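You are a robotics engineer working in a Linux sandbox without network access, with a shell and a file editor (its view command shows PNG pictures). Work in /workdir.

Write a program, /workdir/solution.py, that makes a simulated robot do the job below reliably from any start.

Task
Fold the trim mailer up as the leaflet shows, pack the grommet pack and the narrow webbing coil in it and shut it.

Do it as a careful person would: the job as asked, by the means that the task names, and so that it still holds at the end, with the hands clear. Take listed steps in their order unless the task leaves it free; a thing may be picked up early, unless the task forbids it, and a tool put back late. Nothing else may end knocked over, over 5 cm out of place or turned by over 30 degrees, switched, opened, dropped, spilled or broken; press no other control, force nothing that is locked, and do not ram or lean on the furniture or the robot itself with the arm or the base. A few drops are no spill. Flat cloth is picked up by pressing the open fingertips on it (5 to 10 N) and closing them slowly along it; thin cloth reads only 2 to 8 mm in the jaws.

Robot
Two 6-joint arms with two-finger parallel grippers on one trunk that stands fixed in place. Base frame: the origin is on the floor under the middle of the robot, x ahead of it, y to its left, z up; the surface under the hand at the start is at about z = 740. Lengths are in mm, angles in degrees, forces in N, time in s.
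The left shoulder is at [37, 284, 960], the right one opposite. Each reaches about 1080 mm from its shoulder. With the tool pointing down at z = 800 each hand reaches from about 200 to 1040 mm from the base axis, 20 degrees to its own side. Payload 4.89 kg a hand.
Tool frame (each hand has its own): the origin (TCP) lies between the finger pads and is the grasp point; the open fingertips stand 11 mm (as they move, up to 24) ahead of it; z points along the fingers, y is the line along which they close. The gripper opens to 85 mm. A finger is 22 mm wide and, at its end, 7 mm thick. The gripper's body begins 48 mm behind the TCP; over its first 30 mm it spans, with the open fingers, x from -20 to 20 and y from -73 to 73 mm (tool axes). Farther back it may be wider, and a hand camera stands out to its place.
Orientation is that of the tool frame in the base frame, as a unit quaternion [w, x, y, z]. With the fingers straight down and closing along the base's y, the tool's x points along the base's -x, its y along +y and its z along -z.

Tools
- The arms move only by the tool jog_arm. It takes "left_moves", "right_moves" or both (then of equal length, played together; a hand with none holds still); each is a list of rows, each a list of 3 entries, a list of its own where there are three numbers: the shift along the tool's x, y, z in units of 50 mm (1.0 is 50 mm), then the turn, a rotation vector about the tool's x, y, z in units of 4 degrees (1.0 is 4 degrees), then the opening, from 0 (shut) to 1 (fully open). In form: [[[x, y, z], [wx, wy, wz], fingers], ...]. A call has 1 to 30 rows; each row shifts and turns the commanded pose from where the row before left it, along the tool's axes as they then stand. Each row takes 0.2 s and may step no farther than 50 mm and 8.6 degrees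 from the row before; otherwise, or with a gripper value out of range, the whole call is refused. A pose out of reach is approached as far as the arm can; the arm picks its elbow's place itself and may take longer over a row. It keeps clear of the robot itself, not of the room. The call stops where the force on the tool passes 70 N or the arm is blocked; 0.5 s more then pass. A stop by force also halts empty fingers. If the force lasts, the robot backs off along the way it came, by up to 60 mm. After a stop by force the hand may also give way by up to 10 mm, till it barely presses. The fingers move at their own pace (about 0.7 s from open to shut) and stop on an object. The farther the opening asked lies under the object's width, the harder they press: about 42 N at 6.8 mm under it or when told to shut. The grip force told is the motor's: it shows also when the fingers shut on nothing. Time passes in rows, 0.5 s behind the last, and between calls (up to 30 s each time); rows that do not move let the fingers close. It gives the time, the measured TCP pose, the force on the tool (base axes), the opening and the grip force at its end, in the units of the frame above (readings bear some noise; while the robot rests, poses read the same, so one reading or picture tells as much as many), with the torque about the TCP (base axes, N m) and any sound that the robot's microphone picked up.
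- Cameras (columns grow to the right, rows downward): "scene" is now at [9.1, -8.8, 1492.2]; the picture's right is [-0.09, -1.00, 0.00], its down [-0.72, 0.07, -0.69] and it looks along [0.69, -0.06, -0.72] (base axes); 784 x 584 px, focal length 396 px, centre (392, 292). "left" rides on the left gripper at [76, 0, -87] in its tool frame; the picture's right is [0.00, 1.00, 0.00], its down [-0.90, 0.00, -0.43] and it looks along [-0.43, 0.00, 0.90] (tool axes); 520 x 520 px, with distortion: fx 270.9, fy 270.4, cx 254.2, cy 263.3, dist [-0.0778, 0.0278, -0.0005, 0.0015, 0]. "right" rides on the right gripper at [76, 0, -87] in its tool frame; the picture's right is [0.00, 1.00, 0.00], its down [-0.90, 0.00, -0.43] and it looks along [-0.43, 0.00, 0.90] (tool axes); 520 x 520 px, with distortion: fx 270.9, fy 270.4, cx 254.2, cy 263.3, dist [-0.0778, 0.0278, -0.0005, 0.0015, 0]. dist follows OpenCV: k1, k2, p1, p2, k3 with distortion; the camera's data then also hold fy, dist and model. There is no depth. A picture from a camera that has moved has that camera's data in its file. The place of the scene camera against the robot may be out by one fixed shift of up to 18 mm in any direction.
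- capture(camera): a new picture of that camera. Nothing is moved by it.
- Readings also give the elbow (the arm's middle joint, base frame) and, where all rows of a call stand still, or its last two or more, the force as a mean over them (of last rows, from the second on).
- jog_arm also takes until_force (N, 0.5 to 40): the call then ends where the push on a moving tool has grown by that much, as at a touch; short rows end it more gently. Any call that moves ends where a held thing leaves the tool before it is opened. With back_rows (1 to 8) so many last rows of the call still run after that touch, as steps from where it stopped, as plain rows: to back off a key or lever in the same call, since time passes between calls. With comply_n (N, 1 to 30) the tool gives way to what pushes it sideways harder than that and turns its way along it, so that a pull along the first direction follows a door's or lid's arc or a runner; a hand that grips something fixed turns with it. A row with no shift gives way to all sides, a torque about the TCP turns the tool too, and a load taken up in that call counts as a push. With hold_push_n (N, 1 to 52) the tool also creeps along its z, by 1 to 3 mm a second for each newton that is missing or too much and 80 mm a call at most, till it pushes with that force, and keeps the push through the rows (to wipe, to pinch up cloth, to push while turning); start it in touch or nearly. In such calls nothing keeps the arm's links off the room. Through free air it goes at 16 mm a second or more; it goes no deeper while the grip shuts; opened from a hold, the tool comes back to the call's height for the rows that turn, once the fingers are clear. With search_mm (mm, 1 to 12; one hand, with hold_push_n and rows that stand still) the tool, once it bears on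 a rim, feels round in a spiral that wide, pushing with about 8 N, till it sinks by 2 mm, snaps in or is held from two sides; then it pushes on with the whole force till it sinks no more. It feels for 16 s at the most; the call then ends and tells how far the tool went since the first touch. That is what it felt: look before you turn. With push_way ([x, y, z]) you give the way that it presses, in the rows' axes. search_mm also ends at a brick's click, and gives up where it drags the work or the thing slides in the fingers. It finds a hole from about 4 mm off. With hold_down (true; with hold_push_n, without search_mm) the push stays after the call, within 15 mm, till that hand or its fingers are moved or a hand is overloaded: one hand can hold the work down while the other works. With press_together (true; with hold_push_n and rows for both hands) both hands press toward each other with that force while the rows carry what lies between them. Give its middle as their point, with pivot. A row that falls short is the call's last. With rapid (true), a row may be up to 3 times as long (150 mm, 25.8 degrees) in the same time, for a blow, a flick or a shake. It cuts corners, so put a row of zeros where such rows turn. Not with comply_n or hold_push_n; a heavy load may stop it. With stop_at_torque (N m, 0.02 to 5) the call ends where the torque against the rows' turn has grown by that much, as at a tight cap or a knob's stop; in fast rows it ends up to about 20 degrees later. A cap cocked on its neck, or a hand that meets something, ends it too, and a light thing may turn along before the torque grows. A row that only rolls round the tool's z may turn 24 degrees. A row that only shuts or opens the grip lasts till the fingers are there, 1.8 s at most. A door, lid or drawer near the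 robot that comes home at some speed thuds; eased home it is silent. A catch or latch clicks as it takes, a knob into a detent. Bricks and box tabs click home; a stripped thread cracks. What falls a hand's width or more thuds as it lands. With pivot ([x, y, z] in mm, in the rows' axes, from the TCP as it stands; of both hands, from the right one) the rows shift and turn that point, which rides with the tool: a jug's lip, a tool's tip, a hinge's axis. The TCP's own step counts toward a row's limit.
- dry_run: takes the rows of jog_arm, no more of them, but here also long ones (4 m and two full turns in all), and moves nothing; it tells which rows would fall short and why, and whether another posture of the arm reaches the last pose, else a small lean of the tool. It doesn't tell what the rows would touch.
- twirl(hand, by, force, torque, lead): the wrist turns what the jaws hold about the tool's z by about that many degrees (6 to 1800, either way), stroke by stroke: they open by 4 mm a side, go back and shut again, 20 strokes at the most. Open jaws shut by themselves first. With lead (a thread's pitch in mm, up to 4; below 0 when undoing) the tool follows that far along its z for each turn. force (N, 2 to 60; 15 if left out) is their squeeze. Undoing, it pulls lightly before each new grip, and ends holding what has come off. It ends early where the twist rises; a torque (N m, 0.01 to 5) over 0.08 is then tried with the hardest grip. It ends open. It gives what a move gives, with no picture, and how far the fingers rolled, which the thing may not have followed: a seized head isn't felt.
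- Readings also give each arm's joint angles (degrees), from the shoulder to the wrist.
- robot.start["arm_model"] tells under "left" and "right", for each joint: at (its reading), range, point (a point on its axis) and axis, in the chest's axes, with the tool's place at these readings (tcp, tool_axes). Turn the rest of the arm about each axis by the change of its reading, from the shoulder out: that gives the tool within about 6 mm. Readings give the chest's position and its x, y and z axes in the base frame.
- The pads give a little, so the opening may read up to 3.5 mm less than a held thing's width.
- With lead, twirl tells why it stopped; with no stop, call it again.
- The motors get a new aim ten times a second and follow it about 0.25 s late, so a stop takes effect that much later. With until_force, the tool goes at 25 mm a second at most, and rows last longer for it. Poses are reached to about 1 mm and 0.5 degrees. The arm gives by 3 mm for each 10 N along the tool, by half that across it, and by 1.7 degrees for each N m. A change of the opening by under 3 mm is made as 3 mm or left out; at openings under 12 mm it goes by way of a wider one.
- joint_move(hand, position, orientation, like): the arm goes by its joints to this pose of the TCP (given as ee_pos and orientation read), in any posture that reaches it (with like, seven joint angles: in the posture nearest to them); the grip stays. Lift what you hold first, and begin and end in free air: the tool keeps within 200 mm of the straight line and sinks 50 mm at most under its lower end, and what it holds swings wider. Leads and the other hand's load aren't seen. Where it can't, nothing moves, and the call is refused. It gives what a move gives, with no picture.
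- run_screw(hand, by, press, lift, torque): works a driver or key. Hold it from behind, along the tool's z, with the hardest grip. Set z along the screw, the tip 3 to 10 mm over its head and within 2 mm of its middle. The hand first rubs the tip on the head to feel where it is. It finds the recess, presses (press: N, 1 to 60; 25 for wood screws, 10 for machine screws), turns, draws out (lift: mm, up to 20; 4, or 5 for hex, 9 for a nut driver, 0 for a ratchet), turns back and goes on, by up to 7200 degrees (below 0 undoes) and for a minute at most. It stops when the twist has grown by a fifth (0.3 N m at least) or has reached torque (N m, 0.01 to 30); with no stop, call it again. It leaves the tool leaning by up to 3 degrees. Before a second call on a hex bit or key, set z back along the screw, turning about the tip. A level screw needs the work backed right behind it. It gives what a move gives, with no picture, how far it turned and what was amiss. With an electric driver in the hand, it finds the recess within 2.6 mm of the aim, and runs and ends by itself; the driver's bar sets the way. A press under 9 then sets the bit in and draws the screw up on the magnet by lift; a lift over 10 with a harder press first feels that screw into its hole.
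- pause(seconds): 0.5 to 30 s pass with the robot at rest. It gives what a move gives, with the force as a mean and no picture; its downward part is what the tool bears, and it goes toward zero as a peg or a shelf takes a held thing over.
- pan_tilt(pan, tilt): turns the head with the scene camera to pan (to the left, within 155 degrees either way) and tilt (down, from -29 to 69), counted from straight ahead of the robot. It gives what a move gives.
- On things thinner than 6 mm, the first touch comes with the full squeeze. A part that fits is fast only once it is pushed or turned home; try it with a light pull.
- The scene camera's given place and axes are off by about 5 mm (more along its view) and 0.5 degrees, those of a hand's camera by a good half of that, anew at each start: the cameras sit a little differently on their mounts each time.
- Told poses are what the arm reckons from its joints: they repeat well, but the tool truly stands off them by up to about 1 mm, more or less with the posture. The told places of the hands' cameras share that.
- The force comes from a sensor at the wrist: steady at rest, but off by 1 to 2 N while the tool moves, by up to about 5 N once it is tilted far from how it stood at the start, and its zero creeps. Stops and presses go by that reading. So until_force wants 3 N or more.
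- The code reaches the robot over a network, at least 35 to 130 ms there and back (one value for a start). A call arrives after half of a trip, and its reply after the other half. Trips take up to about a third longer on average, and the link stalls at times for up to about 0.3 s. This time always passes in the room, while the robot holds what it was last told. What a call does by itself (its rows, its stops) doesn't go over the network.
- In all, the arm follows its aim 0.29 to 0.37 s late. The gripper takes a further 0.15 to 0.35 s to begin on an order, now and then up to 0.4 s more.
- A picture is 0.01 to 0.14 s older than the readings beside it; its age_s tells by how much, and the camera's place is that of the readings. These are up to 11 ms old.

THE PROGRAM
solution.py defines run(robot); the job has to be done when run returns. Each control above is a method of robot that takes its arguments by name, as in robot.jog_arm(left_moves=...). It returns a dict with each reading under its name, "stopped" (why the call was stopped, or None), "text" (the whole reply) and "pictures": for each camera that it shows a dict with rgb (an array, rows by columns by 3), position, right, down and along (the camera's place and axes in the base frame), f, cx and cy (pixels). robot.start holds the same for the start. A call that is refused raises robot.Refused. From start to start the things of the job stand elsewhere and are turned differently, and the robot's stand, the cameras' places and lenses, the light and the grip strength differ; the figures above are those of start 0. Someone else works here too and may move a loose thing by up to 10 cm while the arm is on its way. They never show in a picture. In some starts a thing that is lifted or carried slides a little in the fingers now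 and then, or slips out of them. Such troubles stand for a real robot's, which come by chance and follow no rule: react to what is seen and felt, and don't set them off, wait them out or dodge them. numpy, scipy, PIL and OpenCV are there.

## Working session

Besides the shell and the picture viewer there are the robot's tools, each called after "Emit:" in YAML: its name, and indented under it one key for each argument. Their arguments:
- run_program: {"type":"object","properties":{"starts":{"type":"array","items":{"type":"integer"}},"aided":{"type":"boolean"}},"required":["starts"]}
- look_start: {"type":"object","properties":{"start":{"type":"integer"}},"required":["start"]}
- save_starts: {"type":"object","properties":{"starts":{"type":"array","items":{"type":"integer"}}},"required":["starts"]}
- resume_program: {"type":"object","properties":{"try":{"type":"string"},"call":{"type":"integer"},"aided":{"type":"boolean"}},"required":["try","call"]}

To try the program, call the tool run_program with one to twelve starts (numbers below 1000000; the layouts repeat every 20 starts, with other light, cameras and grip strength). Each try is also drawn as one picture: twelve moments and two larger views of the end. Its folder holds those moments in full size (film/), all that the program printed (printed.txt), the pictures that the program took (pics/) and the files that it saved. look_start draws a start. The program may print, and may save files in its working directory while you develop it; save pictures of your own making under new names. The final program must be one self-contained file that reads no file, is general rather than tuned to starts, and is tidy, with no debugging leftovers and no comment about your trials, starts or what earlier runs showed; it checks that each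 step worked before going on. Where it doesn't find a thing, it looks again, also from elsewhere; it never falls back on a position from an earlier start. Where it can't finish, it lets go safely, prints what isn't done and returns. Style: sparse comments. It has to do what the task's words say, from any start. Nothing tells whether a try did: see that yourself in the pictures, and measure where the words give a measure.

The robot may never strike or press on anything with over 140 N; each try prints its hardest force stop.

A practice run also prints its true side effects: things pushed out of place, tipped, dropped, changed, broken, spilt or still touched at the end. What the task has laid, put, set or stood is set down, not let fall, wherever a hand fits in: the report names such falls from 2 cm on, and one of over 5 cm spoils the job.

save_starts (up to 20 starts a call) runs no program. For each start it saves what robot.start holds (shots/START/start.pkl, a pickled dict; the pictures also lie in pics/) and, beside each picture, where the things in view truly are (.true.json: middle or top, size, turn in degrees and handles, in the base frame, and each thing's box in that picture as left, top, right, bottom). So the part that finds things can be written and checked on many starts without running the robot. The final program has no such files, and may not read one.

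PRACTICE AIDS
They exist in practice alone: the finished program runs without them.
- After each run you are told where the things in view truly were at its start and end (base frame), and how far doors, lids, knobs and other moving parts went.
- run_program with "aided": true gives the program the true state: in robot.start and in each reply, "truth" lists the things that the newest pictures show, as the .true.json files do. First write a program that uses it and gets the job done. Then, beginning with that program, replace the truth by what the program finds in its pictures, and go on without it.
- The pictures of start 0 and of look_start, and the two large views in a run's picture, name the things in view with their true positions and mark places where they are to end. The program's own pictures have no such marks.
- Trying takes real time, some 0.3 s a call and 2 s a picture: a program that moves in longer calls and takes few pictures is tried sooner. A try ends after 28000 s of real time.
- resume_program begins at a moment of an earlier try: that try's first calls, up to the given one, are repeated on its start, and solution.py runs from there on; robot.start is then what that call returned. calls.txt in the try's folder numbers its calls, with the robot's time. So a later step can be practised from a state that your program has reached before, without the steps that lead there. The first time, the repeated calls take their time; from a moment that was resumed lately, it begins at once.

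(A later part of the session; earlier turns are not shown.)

```bash
cd /workdir && cat src/e_fold.py src/f_pack.py src/g_shut.py src/h_run.py; cat dev/tail.py dev/e1.py dev/build.sh
```

```text
    # ------------------------------------------------------------ creasing

    def on_floor(self, u, v, rot):
        return self.box.pose((u, v, CARD + standoff(rot, UP)), rot)

    def hold(self, side, pose, newtons=32., over=110.):
        """Pins the mailer to the bench."""
        rig, self.holder = self.rig, side
        self.touch_down(side, pose, pose.shifted(over * UP))
        rig.bear(side, -newtons * UP, slack=4., tries=2)
        rig.play({side: [rig.aim[side]] * 3}, hold_push_n=newtons, hold_down=True,
                 push_way=(-UP @ rig.aim[side].rot).tolist())
        self.note('held', side)
        if rig.force(side)[2] < newtons * .7:
            raise Failure('the mailer could not be held down')

    def hold_floor(self, side):
        self.hold(side, self.on_floor(side * 4, 11, leaning(side, 26, -40, 42)))

    def let_go(self, side, rise=110.):
        rig = self.rig
        rig.push(side, rig.aim[side].shifted(rig.pose(side).tcp - rig.aim[side].tcp + 3 * UP), step=5.)
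        rig.move(side, rig.aim[side].shifted(rise * UP))

    def unpin(self):
        if self.holder:
            side, self.holder = self.holder, None
            self.let_go(side)

    def at_face(self, panel, spot, angles, rot, gap=0., finger=0, press=0.):
        """The pose whose fingertip touches the outer face of a panel at this spot."""
        point, turn = spot_on(panel, spot, {**self.angles, **angles})
        normal = -turn[:, 2]
        return self.box.pose(point + normal * (CARD / 2 + standoff(rot, normal, finger) - press), rot, gap, finger)

    def at_edge(self, flap, angle, rot, overlap=0., depth=0.):
        """The pose whose outer pad lies behind the flap's free edge, reaching overlap past it."""
        point, turn = spot_on(flap.panel, flap.spot, {**self.angles, flap.crease: angle})
        outward, inner = turn @ unit([*flap.outward, 0]), turn[:, 2]
        tip = point - depth * outward - inner * min(overlap / 5, CARD / 2)
        tip = tip + overlap * (rot[:, 2] if rot[:, 2] @ inner < 0 else -outward)
        return self.box.pose(tip, rot, flap.gap, np.sign(rot[:2, 1] @ flap.outward))

    def pry(self, side, flap, rot, newtons):
        """Bends a flap up by the friction of one pad on its edge, so that it stays a little off the bench."""
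        rig, outward = self.rig, unit([*flap.outward, 0])
        start = self.at_edge(flap, 0, rot, depth=-8)
        self.touch_down(side, start, start.shifted(70 * UP))
        if not rig.feel(side, self.box.axes @ (-16 * outward + .2 * UP), step=1.5):
            raise Failure('the edge of a flap was not felt')
        miss = rig.aim[side].tcp - self.at_edge(flap, 0, rot).tcp
        self.note('edge', side, miss)
        depth, last = 0., 0.
        for angle in (0, 2, 4.5, 8, 13, 20, 30, 45):
            turn = spot_on(flap.panel, flap.spot, {flap.crease: last})[1]
            bearing = rig.force(side) @ self.box.axes @ turn @ outward
            depth += np.clip(.3 * (newtons * cosd(2 * last) - bearing), -1., 2.)
            rig.push(side, *[self.at_edge(flap, a, rot, depth=depth).shifted(miss)
                             for a in sweep(last, angle, 5)], step=4. + last / 2)
            last = angle
            self.note('pry %d %.1f' % (angle, depth), side)
        rig.push(side, *[self.at_edge(flap, a, rot, depth=depth).shifted(miss) for a in sweep(45, 14, 8)],
                 self.at_edge(flap, 12, rot, depth=-12), step=25.)
        self.note('pried')

    def swing(self, side, flap, rot, start, end, overlap=14.):
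        """Carries a flap round its crease on the face of one pad."""
        self.rig.push(side, *[self.at_edge(flap, a, rot, overlap, np.interp(a, (45, 70), (1., 0)))
                              for a in (start, *sweep(start, end, 6))], step=25.)
        self.note('swung %d' % end, side)

    def raise_back(self):
        rig = self.rig
        self.hold(LEFT, self.on_floor(10, -40, attitude((0, -1), 58)), over=60.)
        flap = Flap(('wing', RIGHT), (111, 206.4), (.33, .94), 'back', 60.)
        self.pry(RIGHT, flap, attitude(flap.outward, 12, (.94, -.33)), 7.)
        flap, rot = flap._replace(spot=(113, 209.5), outward=(0, 1)), attitude((0, 1), 25, (1, 0))
        rig.move(RIGHT, self.at_edge(flap, 6.5, rot, 14, -10))
        self.swing(RIGHT, flap, rot, 6.5, 60)
        self.swing(RIGHT, flap, rot, 60, 136, 22.)
        self.swing(RIGHT, flap, rot, 136, 60, 22.)
        rot = leaning(RIGHT, 62, 30, 0)

        def pose(angle, press=0.):
            return self.at_face('back', (72, WALL_V + 46), {'back': angle}, rot, press=press)
        start = pose(46)
        rig.move(RIGHT, rig.aim[RIGHT].shifted(self.box.axes @ vec(75, 15, -10)), start.shifted(-80 * start.rot[:, 2]), start)
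        self.note('behind', RIGHT)
        rig.push(RIGHT, *[pose(a) for a in sweep(46, 136, 8)], step=25.)
        self.note('136', RIGHT)
        rig.push(RIGHT, *[pose(a) for a in sweep(136, 147, 4)], step=25.)
        self.note('150', RIGHT)
        rig.wait(SETTLE)
        self.note('waited', RIGHT)
        rig.push(RIGHT, *[pose(a) for a in sweep(147, 70, 10)], step=25.)
        rig.move(RIGHT, rig.aim[RIGHT].shifted(-100 * start.rot[:, 2]), self.standby(RIGHT))
        self.angles['back'] = 84.
        self.holder = None
        self.let_go(LEFT, 60.)

    def raise_front(self):
        rig = self.rig
        self.hold(LEFT, self.on_floor(-45, 13, leaning(LEFT, 15, -30, 0)))
        flap, rot = Flap('front', (35, -113), (0, -1), 'front', 40.), attitude((0, -1), 35, (1, 0))
        start = self.at_edge(flap, -4, rot, 14, -8)
        rig.move(RIGHT, start.shifted(self.box.axes @ vec(30, -20, 70)), start.shifted(self.box.axes @ vec(0, -5, 15)), start)
        self.swing(RIGHT, flap, rot, -4, 136)
        self.swing(RIGHT, flap, rot, 136, 146)
        rig.wait(SETTLE)
        self.note('waited')
        self.swing(RIGHT, flap, rot, 146, 70)
        rig.move(RIGHT, rig.aim[RIGHT].shifted(self.box.axes @ vec(0, -25, 45)))
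        self.angles['front'] = 84.

    def fold_ear(self, side, wall):
        """Sweeps an ear round with the shut fingertips, far enough for it to stay square."""
        rig, ear = self.rig, (wall + ' ear', side)
        spot = side * 129, (WALL_V + 12) * (1 if wall == 'back' else -1)

        def pose(angle, press=0.):
            rot = leaning(side, 49, np.interp(angle, (0, 90), (10, -20))) if wall == 'back' else leaning(side, 21)
            return self.at_face(ear, spot, {ear: angle}, rot, press=press)
        start = pose(0, -28)
        rig.move(side, start.shifted(start.rot[:, 2] * -80), start)
        for a0, a1 in ((0, 90), (90, 160)):
            rig.push(side, *[pose(a) for a in sweep(a0, a1, 15)], step=20.)
            self.note('ear %d' % a1, side)
        rig.wait(3)
        rig.push(side, *[pose(a) for a in sweep(160, 70, 20)], step=25.)
        self.note('ear back')
        rig.move(side, rig.aim[side].shifted(60 * UP + (self.box.axes @ vec(side * 40, -15, 0) if wall == 'back' else 0)))
        self.angles[ear] = 90.

    def fold_ears(self, side):
        self.fold_ear(side, 'back')
        self.fold_ear(side, 'front')

    def square_walls(self, side):
        """Pushes the front and back walls upright again; the work on the ears leaves them leaning out."""
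        rig = self.rig

        def front(angle):
            return self.at_face('front', (side * 55, -WALL_V - 42), {'front': angle}, attitude((side * .5, -1), 30))

        def back(angle):
            return self.at_face('back', (side * 72, WALL_V + 42), {'back': angle}, leaning(side, 62, 30, 0))
        behind = back(62).shifted(-80 * back(62).rot[:, 2])
        for pose, way in ((front, [front(58).shifted(70 * UP)]),
                          (back, [behind.shifted(self.box.axes @ vec(side * 40, -20, 30)), behind])):
            rig.move(side, *way, pose(60))
            rig.push(side, *map(pose, sweep(60, 94, 9)), step=20.)
            rig.wait(2)
            rig.push(side, *map(pose, sweep(94, 60, 17)), step=25.)
            rig.move(side, *way[::-1], self.standby(side))
        self.angles.update(front=85., back=85.)

    def draw_to_edge(self, side):
        """Slides the mailer by the foot of its front wall till the side flaps overhang the bench."""
        rig, rot = self.rig, leaning(side, 15, 60, 0)
        foot = vec(0, CARD / 2 - WALL_V + standoff(rot, vec(0, 1, 0)), 6 + standoff(rot, UP))
        way = vec(0, 35 - self.bench.local(self.box.origin)[1], 0)
        rig.move(side, self.box.pose(foot + vec(0, 25, 25), rot), self.box.pose(foot + vec(0, 6, 0), rot))
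        rig.push(side, self.box.pose(foot + way, rot), step=9.)
        self.box = Frame(self.box.point(way), self.box.yaw)
        rig.move(side, self.box.pose(foot + vec(0, 20, 10), rot), self.box.pose(foot + vec(0, 20, 110), rot), self.standby(side))
        self.note('drawn')

    def under_side(self, side, angle):
        """The shut fingers under the overhanging front edge of a side wall."""
        rot, wall = leaning(side, 50, -57, 33), ('outer', side)
        slope = rot[:, 2] @ vec(-side * sind(angle), 0, cosd(angle))
        return self.at_face(wall, (side * 133, angle / 9 - 56), {wall: angle}, rot, press=min(11 * slope, 0))

    def raise_side(self, side):
        rig, start = self.rig, self.under_side(side, -8)
        rig.move(side, start.shifted(self.box.axes @ vec(0, -40, 50)), start.shifted(self.box.axes @ vec(0, -25, 0)), start)
        for a0, a1 in ((-8, 15), (15, 45), (45, 75), (75, 92), (92, 35)):
            rig.push(side, *[self.under_side(side, a) for a in sweep(a0, a1, 8)], step=20.)
            self.note('side %d' % a1, side)

    def rolling(self, side, outer, bend):
        """The inner finger on the inner wall, bent over this far, and the outer one backing the outer wall."""
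        top = min(.8 * bend, 94.)
        angles = {('outer', side): outer, ('top', side): top, ('inner', side): bend - top}
        lean = np.interp(bend, (100, 155), (35, 0))
        rot = leaning(side, lean)
        finger = -side * np.sign(rot[0, 1])
        tip = self.box.local(self.at_face(('inner', side), (side * 195, -5), angles, rot, 56., finger).tip(finger))
        gap = 56. if bend < 80 else (OUTER_U + CARD / 2 - side * tip[0]) / cosd(lean)
        return self.box.pose(tip, rot, gap, finger)

    def astride(self, side, lean, gap, out=0.):
        """The jaws over a rolled side wall, the outer pad against it."""
        rot = leaning(side, lean)
        return self.box.pose((side * (OUTER_U + CARD / 2 + out), -5, 24), rot, gap, side * np.sign(rot[0, 1]))

    def pinch_side(self, side):
        """Squeezes the roll flat; rocking the jaws outward eases the tabs over the floor."""
        rig = self.rig
        for _ in range(3):
            rig.push(side, self.astride(side, 0, 26), self.astride(side, -3, 23, 1.2))
            rig.push(side, self.astride(side, -3, 21, 1.2)._replace(gap=0.))
            for lean in (1, 4, 7, 0):
                width = rig.width(side)
                self.note('pinch', side, lean, width)
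                if width > 12 or not lean:
                    rig.push(side, self.astride(side, lean, width)._replace(gap=0.))
            if 6 < rig.width(side) < 12:
                return
        raise Failure(f'the {SIDES[side]} wall would not roll flat')

    def roll_side(self, side):
        rig = self.rig
        start = self.rolling(side, 40, 0).shifted(self.box.axes @ vec(side * 28, 0, 0))
        rig.move(side, rig.aim[side].shifted(self.box.axes @ vec(side * 10, -35, -5)),
                 start.shifted(self.box.axes @ vec(side * 15, -90, 0)), start)
        rig.push(side, *[self.rolling(side, a, 0) for a in sweep(40, 90, 10)], step=25.)
        rig.push(side, *[self.rolling(side, 90, a) for a in sweep(0, 100, 8)], step=20.)
        self.note('roll 100', side)
        rig.push(side, *[self.rolling(side, 90, a) for a in sweep(100, 150, 4)], step=20.)
        self.note('roll 150', side)
        self.pinch_side(side)
        rig.grip(side, 24)
        top = self.box.pose((side * 88, -5, 63), leaning(side, 0))
        rig.move(side, rig.aim[side].shifted(48 * UP))
        self.touch_down(side, top, top.shifted(10 * UP))
        rig.bear(side, -30 * UP, tries=4)
        self.note('seated', side, rig.clicks)
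        self.let_go(side, 20.)
        self.angles.update({(name, side): 90. for name in ('outer', 'top', 'inner')}, front=88., back=88.)

    def slide_back(self, side):
        """Takes the box by a side wall and sets it well onto the bench."""
        rig, grip = self.rig, self.box.pose((side * 90, -5, 35), leaning(side, 0), 10.)
        rig.move(side, grip._replace(gap=30.).shifted(45 * UP), grip._replace(gap=30.))
        if not 6 < rig.grip(side, 0) < 13:
            raise Failure('the side wall was not gripped')
        way = self.bench.axes @ vec(0, 95 - self.bench.local(self.box.origin)[1], 0)
        rig.push(side, rig.aim[side].shifted(way), step=15.)
        self.box = Frame(self.box.origin + way, self.box.yaw)
        rig.grip(side, 30)
        rig.move(side, rig.aim[side].shifted(50 * UP), self.standby(side))
        self.note('slid')

    # ------------------------------------------------------------ the articles

    def spot(self, article):
        """Finds an article roughly: from the head, and failing that from the hands."""
        rig = self.rig
        for spread in (0, 450, 260, 380):
            views = []
            if spread:
                rig.travel({side: [self.bench.pose((side * spread, 260 - spread / 2, 300), leaning(side, 20, -60, 0), OPEN)]
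                            for side in SIDES})
                views = [rig.look(side) for side in SIDES]
            for view in [*views, rig.look('scene')]:
                if place := find_article(view, article, self.box, self.angles):
                    return place
        raise Failure(f'the {article.name} was not found')

    def reach_for(self, side, article, place):
        """The grip across an article, and how far it leans; a far one is reached with more lean."""
        home = vec(60, -side * 420, place.origin[2]) - place.origin
        facing = np.degrees(np.arctan2(home[1], home[0])) + 90
        twist = wrap(place.yaw - facing, 180) if article.length > article.width else 0.
        extra = np.interp(np.linalg.norm(home), (860, 980), (0, 15))
        lean = 18 + extra * cosd(twist)
        rot = spin((0, 1, 0), -extra * sind(twist)) @ attitude((0, -1), lean)
        return Frame(place.origin, facing + twist).pose((0, 0, GRIP_Z), rot, article.width), lean

    def beside(self, side, point, z):
        """A point on the way round the mailer, abreast of the given one."""
        u, v, _ = self.box.local(point)
        return self.box.point((side * max(side * u, 280), v, z))

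    def pick(self, article):
        """Takes an article up a little; returns the hand and its lean."""
        rig, place = self.rig, self.places.get(article) or self.spot(article)
        side = RIGHT if self.box.local(place.origin)[0] * np.sign(-sind(self.box.yaw)) > 0 and self.angles else (
< truncated lines 281-299 >
...   touched = rig.push(side, grip, step=5., until_force=6.)
            self.note('down', side, touched)
            if not touched and abs(rig.grip(side, 0) - article.width) < 6:
                self.note('gripped', side, rig.width(side))
                rig.push(side, rig.aim[side].shifted(25 * UP), step=13.)
                if self.holds(side, article):
                    return side, lean
            rig.grip(side, OPEN)
            rig.move(side, rig.aim[side].shifted(-60 * grip.rot[:, 2]))
        raise Failure(f'the {article.name} could not be picked up')

    def holds(self, side, article):
        return abs(self.rig.width(side) - article.width) < 9

    def carry(self, side, article, *poses):
        """Carries an article; tells whether it is still in the fingers."""
        rig = self.rig
        stopped = rig.push(side, *[pose._replace(gap=0.) for pose in poses], step=35.)
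        rig.tare(side)
        self.note('carried', side, rig.width(side))
        return not stopped and self.holds(side, article)

    def set_down(self, side, article, pose):
        rig = self.rig
        if self.carry(side, article, pose.shifted(14 * UP)):
            rig.feel(side, -22 * UP, step=3.)
        self.note('set', side, rig.width(side))
        rig.grip(side, article.width + 12)
        rig.move(side, rig.aim[side].shifted(-30 * rig.aim[side].rot[:, 2]), rig.aim[side].shifted(
            -30 * rig.aim[side].rot[:, 2] + 75 * UP))

    def clear_way(self, way=()):
        """Sets aside an article that lies where the card or the hands will pass."""
        work = self.work_place() if way else self.box
        shapes = [place.point(outline) for place in [work, *way] for outline in outlines({}).values()]
        shapes.append(work.point([(u, v, 0) for u, v in mirrored([(240, -113), (240, 110)])]))

        def room(point):
            return -max(cv2.pointPolygonTest(np.float32(shape[:, :2]), (point[0], point[1]), True) for shape in shapes)
        for article in ARTICLES:
            place = self.places[article] = self.places.get(article) or self.spot(article)
            if room(place.origin) < article.length / 2 + 25:
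                side, lean = self.pick(article)
                others = [self.places[other].origin for other in ARTICLES if other != article and self.places.get(other)]
                spots = [self.bench.point((side * u, v, 0)) for u in (370, 430) for v in (190, 110, 270)]
                spot = max(spots, key=lambda p: min(90, room(p), *[np.linalg.norm(p - other) - 50 for other in others]))
                self.places[article] = Frame(spot, self.bench.yaw)
                pose = self.places[article].pose((0, 0, GRIP_Z), attitude((0, -1), lean), article.width)
                if self.carry(side, article, pose.shifted(25 * UP)):
                    self.set_down(side, article, pose)
                else:
                    self.rig.move(side, self.rig.aim[side].shifted(80 * UP))
                    self.places[article] = None
                return True
        return False

    def pack(self, article):
        """Lays an article in its half of the box, the hand tipped inward so that it clears the wall."""
        rig = self.rig
        side, lean = self.pick(article)
        rot = spin((0, 1, 0), -12 * article.slot) @ attitude((0, -1), lean)

        def pose(u, z):
            return self.box.pose((u, 4, z), rot, article.width)
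        low = rig.aim[side]._replace(rot=self.box.axes @ attitude((0, -1), lean))
        way = [rig.aim[side]._replace(tcp=self.beside(side, low.tcp, self.box.local(low.tcp)[2])),
               low._replace(tcp=pose(side * 230, 35).tcp), pose(side * 170, 100), pose(37 * article.slot, 100)]
        if self.carry(side, article, *way):
            self.set_down(side, article, pose(37 * article.slot, CARD + GRIP_Z + 5.5))
        else:
            rig.move(side, rig.aim[side].shifted(80 * UP))
        rig.move(side, pose(37 * article.slot, 120)._replace(gap=OPEN))
        self.dump([rig.look(side)], self.box, self.angles)
        self.packed.append(article)

    # ------------------------------------------------------------ shutting

    def on_tuck(self, side, u, lean, bend=0., gap=0.):
        """The jaws on the tuck flap from its free edge, the flap bent over this far."""
        angles = {**self.angles, 'lid': -bend / 14, 'tuck': bend}
        point, turn = spot_on('tuck', (side * u, TUCK_V + 16), angles)
        upright = attitude((side, 0), lean, (side, 0))
        return self.box.pose(point, turn @ spin((1, 0, 0), -90) @ upright, 3.)._replace(gap=gap)

    def take_tuck(self, side, u, lean):
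        rig, pose = self.rig, self.on_tuck(side, u, lean, gap=45.)
        over = pose.shifted(-50 * pose.rot[:, 2])
        rig.move(side, over.shifted(self.box.axes @ vec(side * 90, -60, 0)), over, pose)
        width = rig.grip(side, 0)
        self.note('tuck taken', side, width)

    def leave_tuck(self, side):
        rig = self.rig
        rig.grip(side, 45)
        over = rig.aim[side].shifted(-50 * rig.aim[side].rot[:, 2])
        rig.move(side, over, over.shifted(self.box.axes @ vec(side * 110, -50, 0)), self.standby(side))

    def fold_wing(self, side):
        rig, wing = self.rig, ('wing', side)

        def pose(angle, press=0.):
            rot = leaning(side, 55, np.interp(angle, (0, 90), (15, -20)))
            return self.at_face(wing, (side * 119, 182), {wing: angle}, rot, press=press)
        start = pose(0, -22)
        rig.move(side, start.shifted(-70 * start.rot[:, 2]), start)
        rig.push(side, *map(pose, sweep(0, 90, 15)), step=20.)
        self.note('wing 90', side)
        rig.push(side, *map(pose, sweep(90, 162, 15)), step=20.)
        self.note('wing 162', side)
        rig.wait(3)
        rig.push(side, *map(pose, sweep(162, 70, 20)), step=25.)
        rig.move(side, self.standby(side))
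        self.angles[wing] = 90.
        self.note('wing left')

    def hold_rim(self, side):
        """Pins the box by the top of a side wall, under one pad that stays out of the wing's way."""
        rot = leaning(side, 58)
        self.hold(side, self.box.pose((side * 91, 8, RIM_Z), rot, 26., -side * np.sign(rot[0, 1])), 17., 40.)

    def bend_tuck(self, side):
        """Creases the tuck flap only so far that it keeps the spring which holds the lid shut."""
        rig = self.rig
        rig.push(side, *[self.on_tuck(side, 25, 15, a) for a in sweep(0, 72, 8)], step=30.)
        self.note('tuck bent', side)
        rig.wait(4)
        rig.push(side, *[self.on_tuck(side, 25, 15, a) for a in sweep(72, 40, 8)], step=30.)
        rig.grip(side, 45)
        rig.move(side, rig.aim[side].shifted(-50 * rig.aim[side].rot[:, 2]))
        self.angles['tuck'] = 39.
        self.note('tuck left')

    def steering(self, side, lid, tuck):
        """The front fingertip on the tuck flap's face; with the flap bent right over, the rear one meets the lid."""
        rot = attitude((0, -1), np.interp(lid, (0, 55, 75), (-15, 4, 22)), (side, 0))
        give = np.interp(lid, (0, 40), (0, 5))
        return self.at_face('tuck', (0, TUCK_V + 25), {'lid': lid, 'tuck': tuck}, rot, 39., -np.sign(rot[1, 1]), give)

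    def on_lid(self, side, lid):
        """The rear fingertip on the lid, the front one drawing clear as the lid goes down."""
        rot = attitude((0, -1), np.interp(lid, (73, 78, 90), (18, 1, -12)), (side, 0))
        gap = np.interp(lid, (73, 78), (39, 58))
        return self.at_face('lid', (0, TUCK_V - 46), {'lid': lid}, rot, gap, np.sign(rot[1, 1]), 1.)

    def close_lid(self, side):
        rig, rest = self.rig, self.angles['tuck']
        start = self.steering(side, 0, rest)
        rig.move(side, start.shifted(55 * UP), start.shifted(12 * UP))

        def pose(lid):
            return self.steering(side, lid, np.interp(lid, (0, 15, 40, 55), (rest, rest + 20, 94, 118)))
        for a0, a1 in ((-3, 40), (40, 55), (55, 64), (64, 74)):
            rig.push(side, *map(pose, sweep(a0, a1, 3)), step=8.)
            self.note('lid %d' % a1, side, rig.width(side))
        rig.push(side, *[self.on_lid(side, a) for a in sweep(73, 78, 1)], step=3.)
        self.note('freed', side)
        rig.push(side, *[self.on_lid(side, a) for a in sweep(78, 92, 2)], step=5.)
        self.note('down', side, rig.clicks)
        rig.wait(2)
        rig.move(side, rig.aim[side].shifted(60 * UP))
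        self.angles.update(lid=90., tuck=90.)

    # ------------------------------------------------------------ the whole job

    def fold_up(self):
        self.locate()
        self.raise_back()
        self.locate('back', 'lid')
        self.raise_front()
        self.locate('front')
        self.fold_ears(RIGHT)
        self.unpin()
        self.locate('front', 'back')
        self.draw_to_edge(LEFT)
        self.locate('front', 'back')
        self.hold_floor(RIGHT)
        self.fold_ears(LEFT)
        self.locate('front', 'back')
        self.square_walls(LEFT)
        self.locate('front', 'back')
        self.raise_side(LEFT)
        self.roll_side(LEFT)
        self.unpin()
        self.locate()
        self.hold_floor(LEFT)
        self.raise_side(RIGHT)
        self.roll_side(RIGHT)
        self.unpin()
        self.locate()
        self.slide_back(RIGHT)

    def finish(self):
        for article in ARTICLES:
            self.locate('lid')
            self.pack(article)
        for side in SIDES:
            self.locate('lid')
            self.take_tuck(-side, 25, 15)
            self.fold_wing(side)
            self.leave_tuck(-side)
        self.locate('lid')
        self.hold_rim(RIGHT)
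        self.take_tuck(LEFT, 25, 15)
        self.bend_tuck(LEFT)
        self.close_lid(LEFT)
        self.unpin()
        self.locate('lid')


import time
np.set_printoptions(suppress=True, precision=1, linewidth=170)
SHORT = {'left': 'L', 'right': 'R', 'front': 'F', 'back': 'B', 'outer': 'o', 'inner': 'i', 'wall': '', 'top': 't', 'ear': 'e', 'lid': 'lid', 'wing': 'wg', 'flap': ''}
def T(rig): return {t['name']: t for t in rig.reading.get('truth') or []}
def tr(rig, tag='', side=None, F=None):
    D = T(rig)
    s = ' '.join(''.join(SHORT.get(w, w) for w in n.split()[2:]) + '=%d' % round(t['now']) for n, t in sorted(D.items()) if 'now' in t and abs(t['now']) > 1.4)
    m = D.get('trim mailer')
    m = '%s y%d%s' % (','.join('%d' % a for a in m['centre'][:2]), m['yaw'], ' t%d' % m['tilt'] if m['tilt'] else '') if m else ''
    ax = F.axes if F else np.eye(3)
    f = ' '.join('%s(%s)' % ('LR'[k > 0], ','.join('%.0f' % a for a in rig.force(k) @ ax)) for k in SIDES)
    snd = [l for l in rig.reading['text'].split('\n') if 'sound' in l.lower() or 'click' in l.lower()]
    print('%5.1f %s | %s | %s | %s' % (rig.reading['time_s'], tag, s, m, f), (F.local(rig.pose(side).tip()) if F else rig.pose(side).tcp) if side else '', snd or '', rig.reading['stopped'] and rig.reading['stopped'][:50] or '')
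def true_frame(rig, z=740.):
    m = T(rig)['trim mailer']
    return Frame([*m['centre'][:2], z], m['yaw'])
Job.note = lambda self, tag='', side=None, *more: tr(self.rig, tag + ''.join(' %s' % (m,) for m in more), side, self.box)
def state(job):
    print('STATE job.box = Frame(%s, %.2f); job.bench = Frame(%s, %.2f); job.level = %s' % (np.round(job.box.origin, 1).tolist(), job.box.yaw, np.round(job.bench.origin, 1).tolist(), job.bench.yaw, {k: round(float(v), 1) for k, v in job.level.items()}), '; job.rig.mounts.update({%s})' % ', '.join('%r: vec(*%s)' % (k, np.round(v, 2).tolist()) for k, v in job.rig.mounts.items() if v.any()))
def guarded(f):
    def run(robot):
        job = Job(robot)
        try: f(job, job.rig)
        except Failure as e: print('FAILURE', e); job.note('fail')
    return run
def s10(job):
    job.box = Frame([638.9, 0.4, 739.9], -90.30); job.bench = Frame([555.1, 0.0, 739.9], -89.52); job.level = {-1: 740.1, 1: 739.9} ; job.rig.mounts.update({'left': vec(*[0.49, 0.46, 4.65, -0.14, 0.16, 0.29]), 'right': vec(*[1.42, -1.44, 2.16, -0.2, -0.14, -0.12])})
def need(rig, name, lo):
    t = T(rig).get('trim mailer ' + name)
    if t and t['now'] < lo: raise Failure('%s only %.0f' % (name, t['now']))
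BOXED = {'back':89,'front':89,**{(w+' ear',s):90 for w in('front','back') for s in SIDES},**{(n,s):90 for n in('outer','top','inner') for s in SIDES}}
import pickle
COUNT = [0]
def dump(self, views, frame, angles):
    COUNT[0] += 1
    D = T(self.rig)
    pickle.dump(dict(t=self.rig.reading['time_s'], views=[(v.name, v.mount.copy(), v.rgb.astype(np.uint8), v.place, v.axes, v.focal, v.centre, v.dist) for v in views], frame=(frame.origin, frame.yaw), prior=(self.box.origin, self.box.yaw), angles=dict(angles), expect=dict(self.angles), truth=D), open('loc%03d.pkl' % self.rig.reading['time_s'], 'wb'))
Job.dump = dump
def items(rig):
    D = T(rig)
    return ' '.join('%s%s y%d t%d' % (n[:4], [int(a) for a in D[n]['centre']], D[n]['yaw'], D[n]['tilt']) for n in ('grommet pack', 'narrow webbing coil') if n in D)
def s29(job):
    job.box = Frame([592.8, 2.5, 739.4], -88.7); job.bench = Frame([554.3, 0.0, 739.4], -89.59); job.level = {-1: 739.7, 1: 739.4}
    job.rig.mounts.update({'scene': vec(*[2.06, -8.19, 7.93, 0.0, 0.0, 0.0]), 'left': vec(*[-1.29, -0.52, 7.6, -0.0, 0.41, -0.34]), 'right': vec(*[0.68, -1.57, 1.97, -0.23, 0.13, -0.37])})
def fine(job, tag, side):
    D = T(job.rig); w = SIDES[side]
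    g = lambda n: D.get('trim mailer ' + n, {}).get('now', -1)
    print('%5.1f %-10s o%.1f t%.1f i%.1f sum%.1f B%.1f F%.1f e%.0f/%.0f w%.1f' % (job.rig.reading['time_s'], tag, g(w + ' outer wall'), g(w + ' wall top'), g(w + ' inner wall'), g(w + ' outer wall') + g(w + ' wall top') + g(w + ' inner wall'), g('back wall'), g('front wall'), g(w + ' back ear'), g(w + ' front ear'), job.rig.width(side)),
          job.rig.force(side) @ job.box.axes, job.box.local(job.rig.pose(side).tip()), 'clicks', job.rig.clicks, (job.rig.reading['stopped'] or '')[:30])

@guarded
def run(job, rig):
    s29(job); side = LEFT; self = job
    job.angles = {'back': 83, 'front': 83, **{(w+' ear',s):90 for w in('front','back') for s in SIDES}}
    rig.aim[side] = job.rolling(side, 90, 150); rig.zero[side] = rig.read(side, 'wrist_force') - job.box.axes @ vec(0, -2, 3)
    rig.push(side, self.astride(side, 0, 26), self.astride(side, -3, 23, 1.2))
    rig.push(side, self.astride(side, -3, 21, 1.2)._replace(gap=0.)); fine(job, 'pinch', side)
    for lean in (1, 0, -3, -6, -9, 0):
        rig.push(side, self.astride(side, lean, rig.width(side))._replace(gap=0.)); fine(job, 'rock%d' % lean, side)
    for f in (15, 25, 35, 45, 55):
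        rig.bear(side, -f * UP, tries=1); fine(job, 'down%d' % f, side)
    rig.bear(side, -15 * UP, tries=1)
    rig.grip(side, 24); fine(job, 'open', side)
#!/bin/bash
# usage: build.sh [dev tail]
cd /workdir
cat src/[a-z]_*.py > solution.py
[ -n "$1" ] && cat dev/tail.py "$1" >> solution.py
python3 -m py_compile solution.py
```

```bash
cd /workdir && sed -n 34,62p src/f_pack.py; ls runs | tail -20; nproc
```

```text
        """Takes an article up a little; returns the hand and its lean."""
        rig, place = self.rig, self.places.get(article) or self.spot(article)
        side = RIGHT if self.box.local(place.origin)[0] * np.sign(-sind(self.box.yaw)) > 0 and self.angles else (
            RIGHT if place.origin[1] < 0 else LEFT)
        for _ in range(6):
            grip, lean = self.reach_for(side, article, place)
            over = grip._replace(gap=OPEN).shifted(-100 * grip.rot[:, 2])
            far = self.angles and np.linalg.norm(over.tcp - rig.aim[side].tcp) > 150
            rig.move(side, *[over._replace(tcp=self.beside(side, over.tcp, 140))] * bool(far), over)
            seen = find_article(rig.look(side), article, self.box, self.angles)
            self.note('over', side, article.name, place.origin, seen and (seen.origin, round(seen.yaw)))
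            if not seen:
                rig.move(side, over._replace(tcp=self.beside(side, over.tcp, 170)) if self.angles else over.shifted(80 * UP))
                place = self.spot(article)
                continue
            moved, place = np.linalg.norm(seen.origin - place.origin), seen
            if moved > 25:
                continue
            grip, lean = self.reach_for(side, article, place)
            grip = grip._replace(gap=OPEN)
            rig.move(side, grip.shifted(-45 * grip.rot[:, 2]))
            touched = rig.push(side, grip, step=5., until_force=6.)
            self.note('down', side, touched)
            if not touched and abs(rig.grip(side, 0) - article.width) < 6:
                self.note('gripped', side, rig.width(side))
                rig.push(side, rig.aim[side].shifted(25 * UP), step=13.)
                if self.holds(side, article):
                    return side, lean
            rig.grip(side, OPEN)
026_start10
027_start10
028_start10
029_start10
030_start10
031_start10
032_start10
033_start10
034_start10
035_start18
035_start4
035_start5
036_start25
036_start29
036_start33
036_start38
041_start29
042_start29
043_start29
044_start29
2
```

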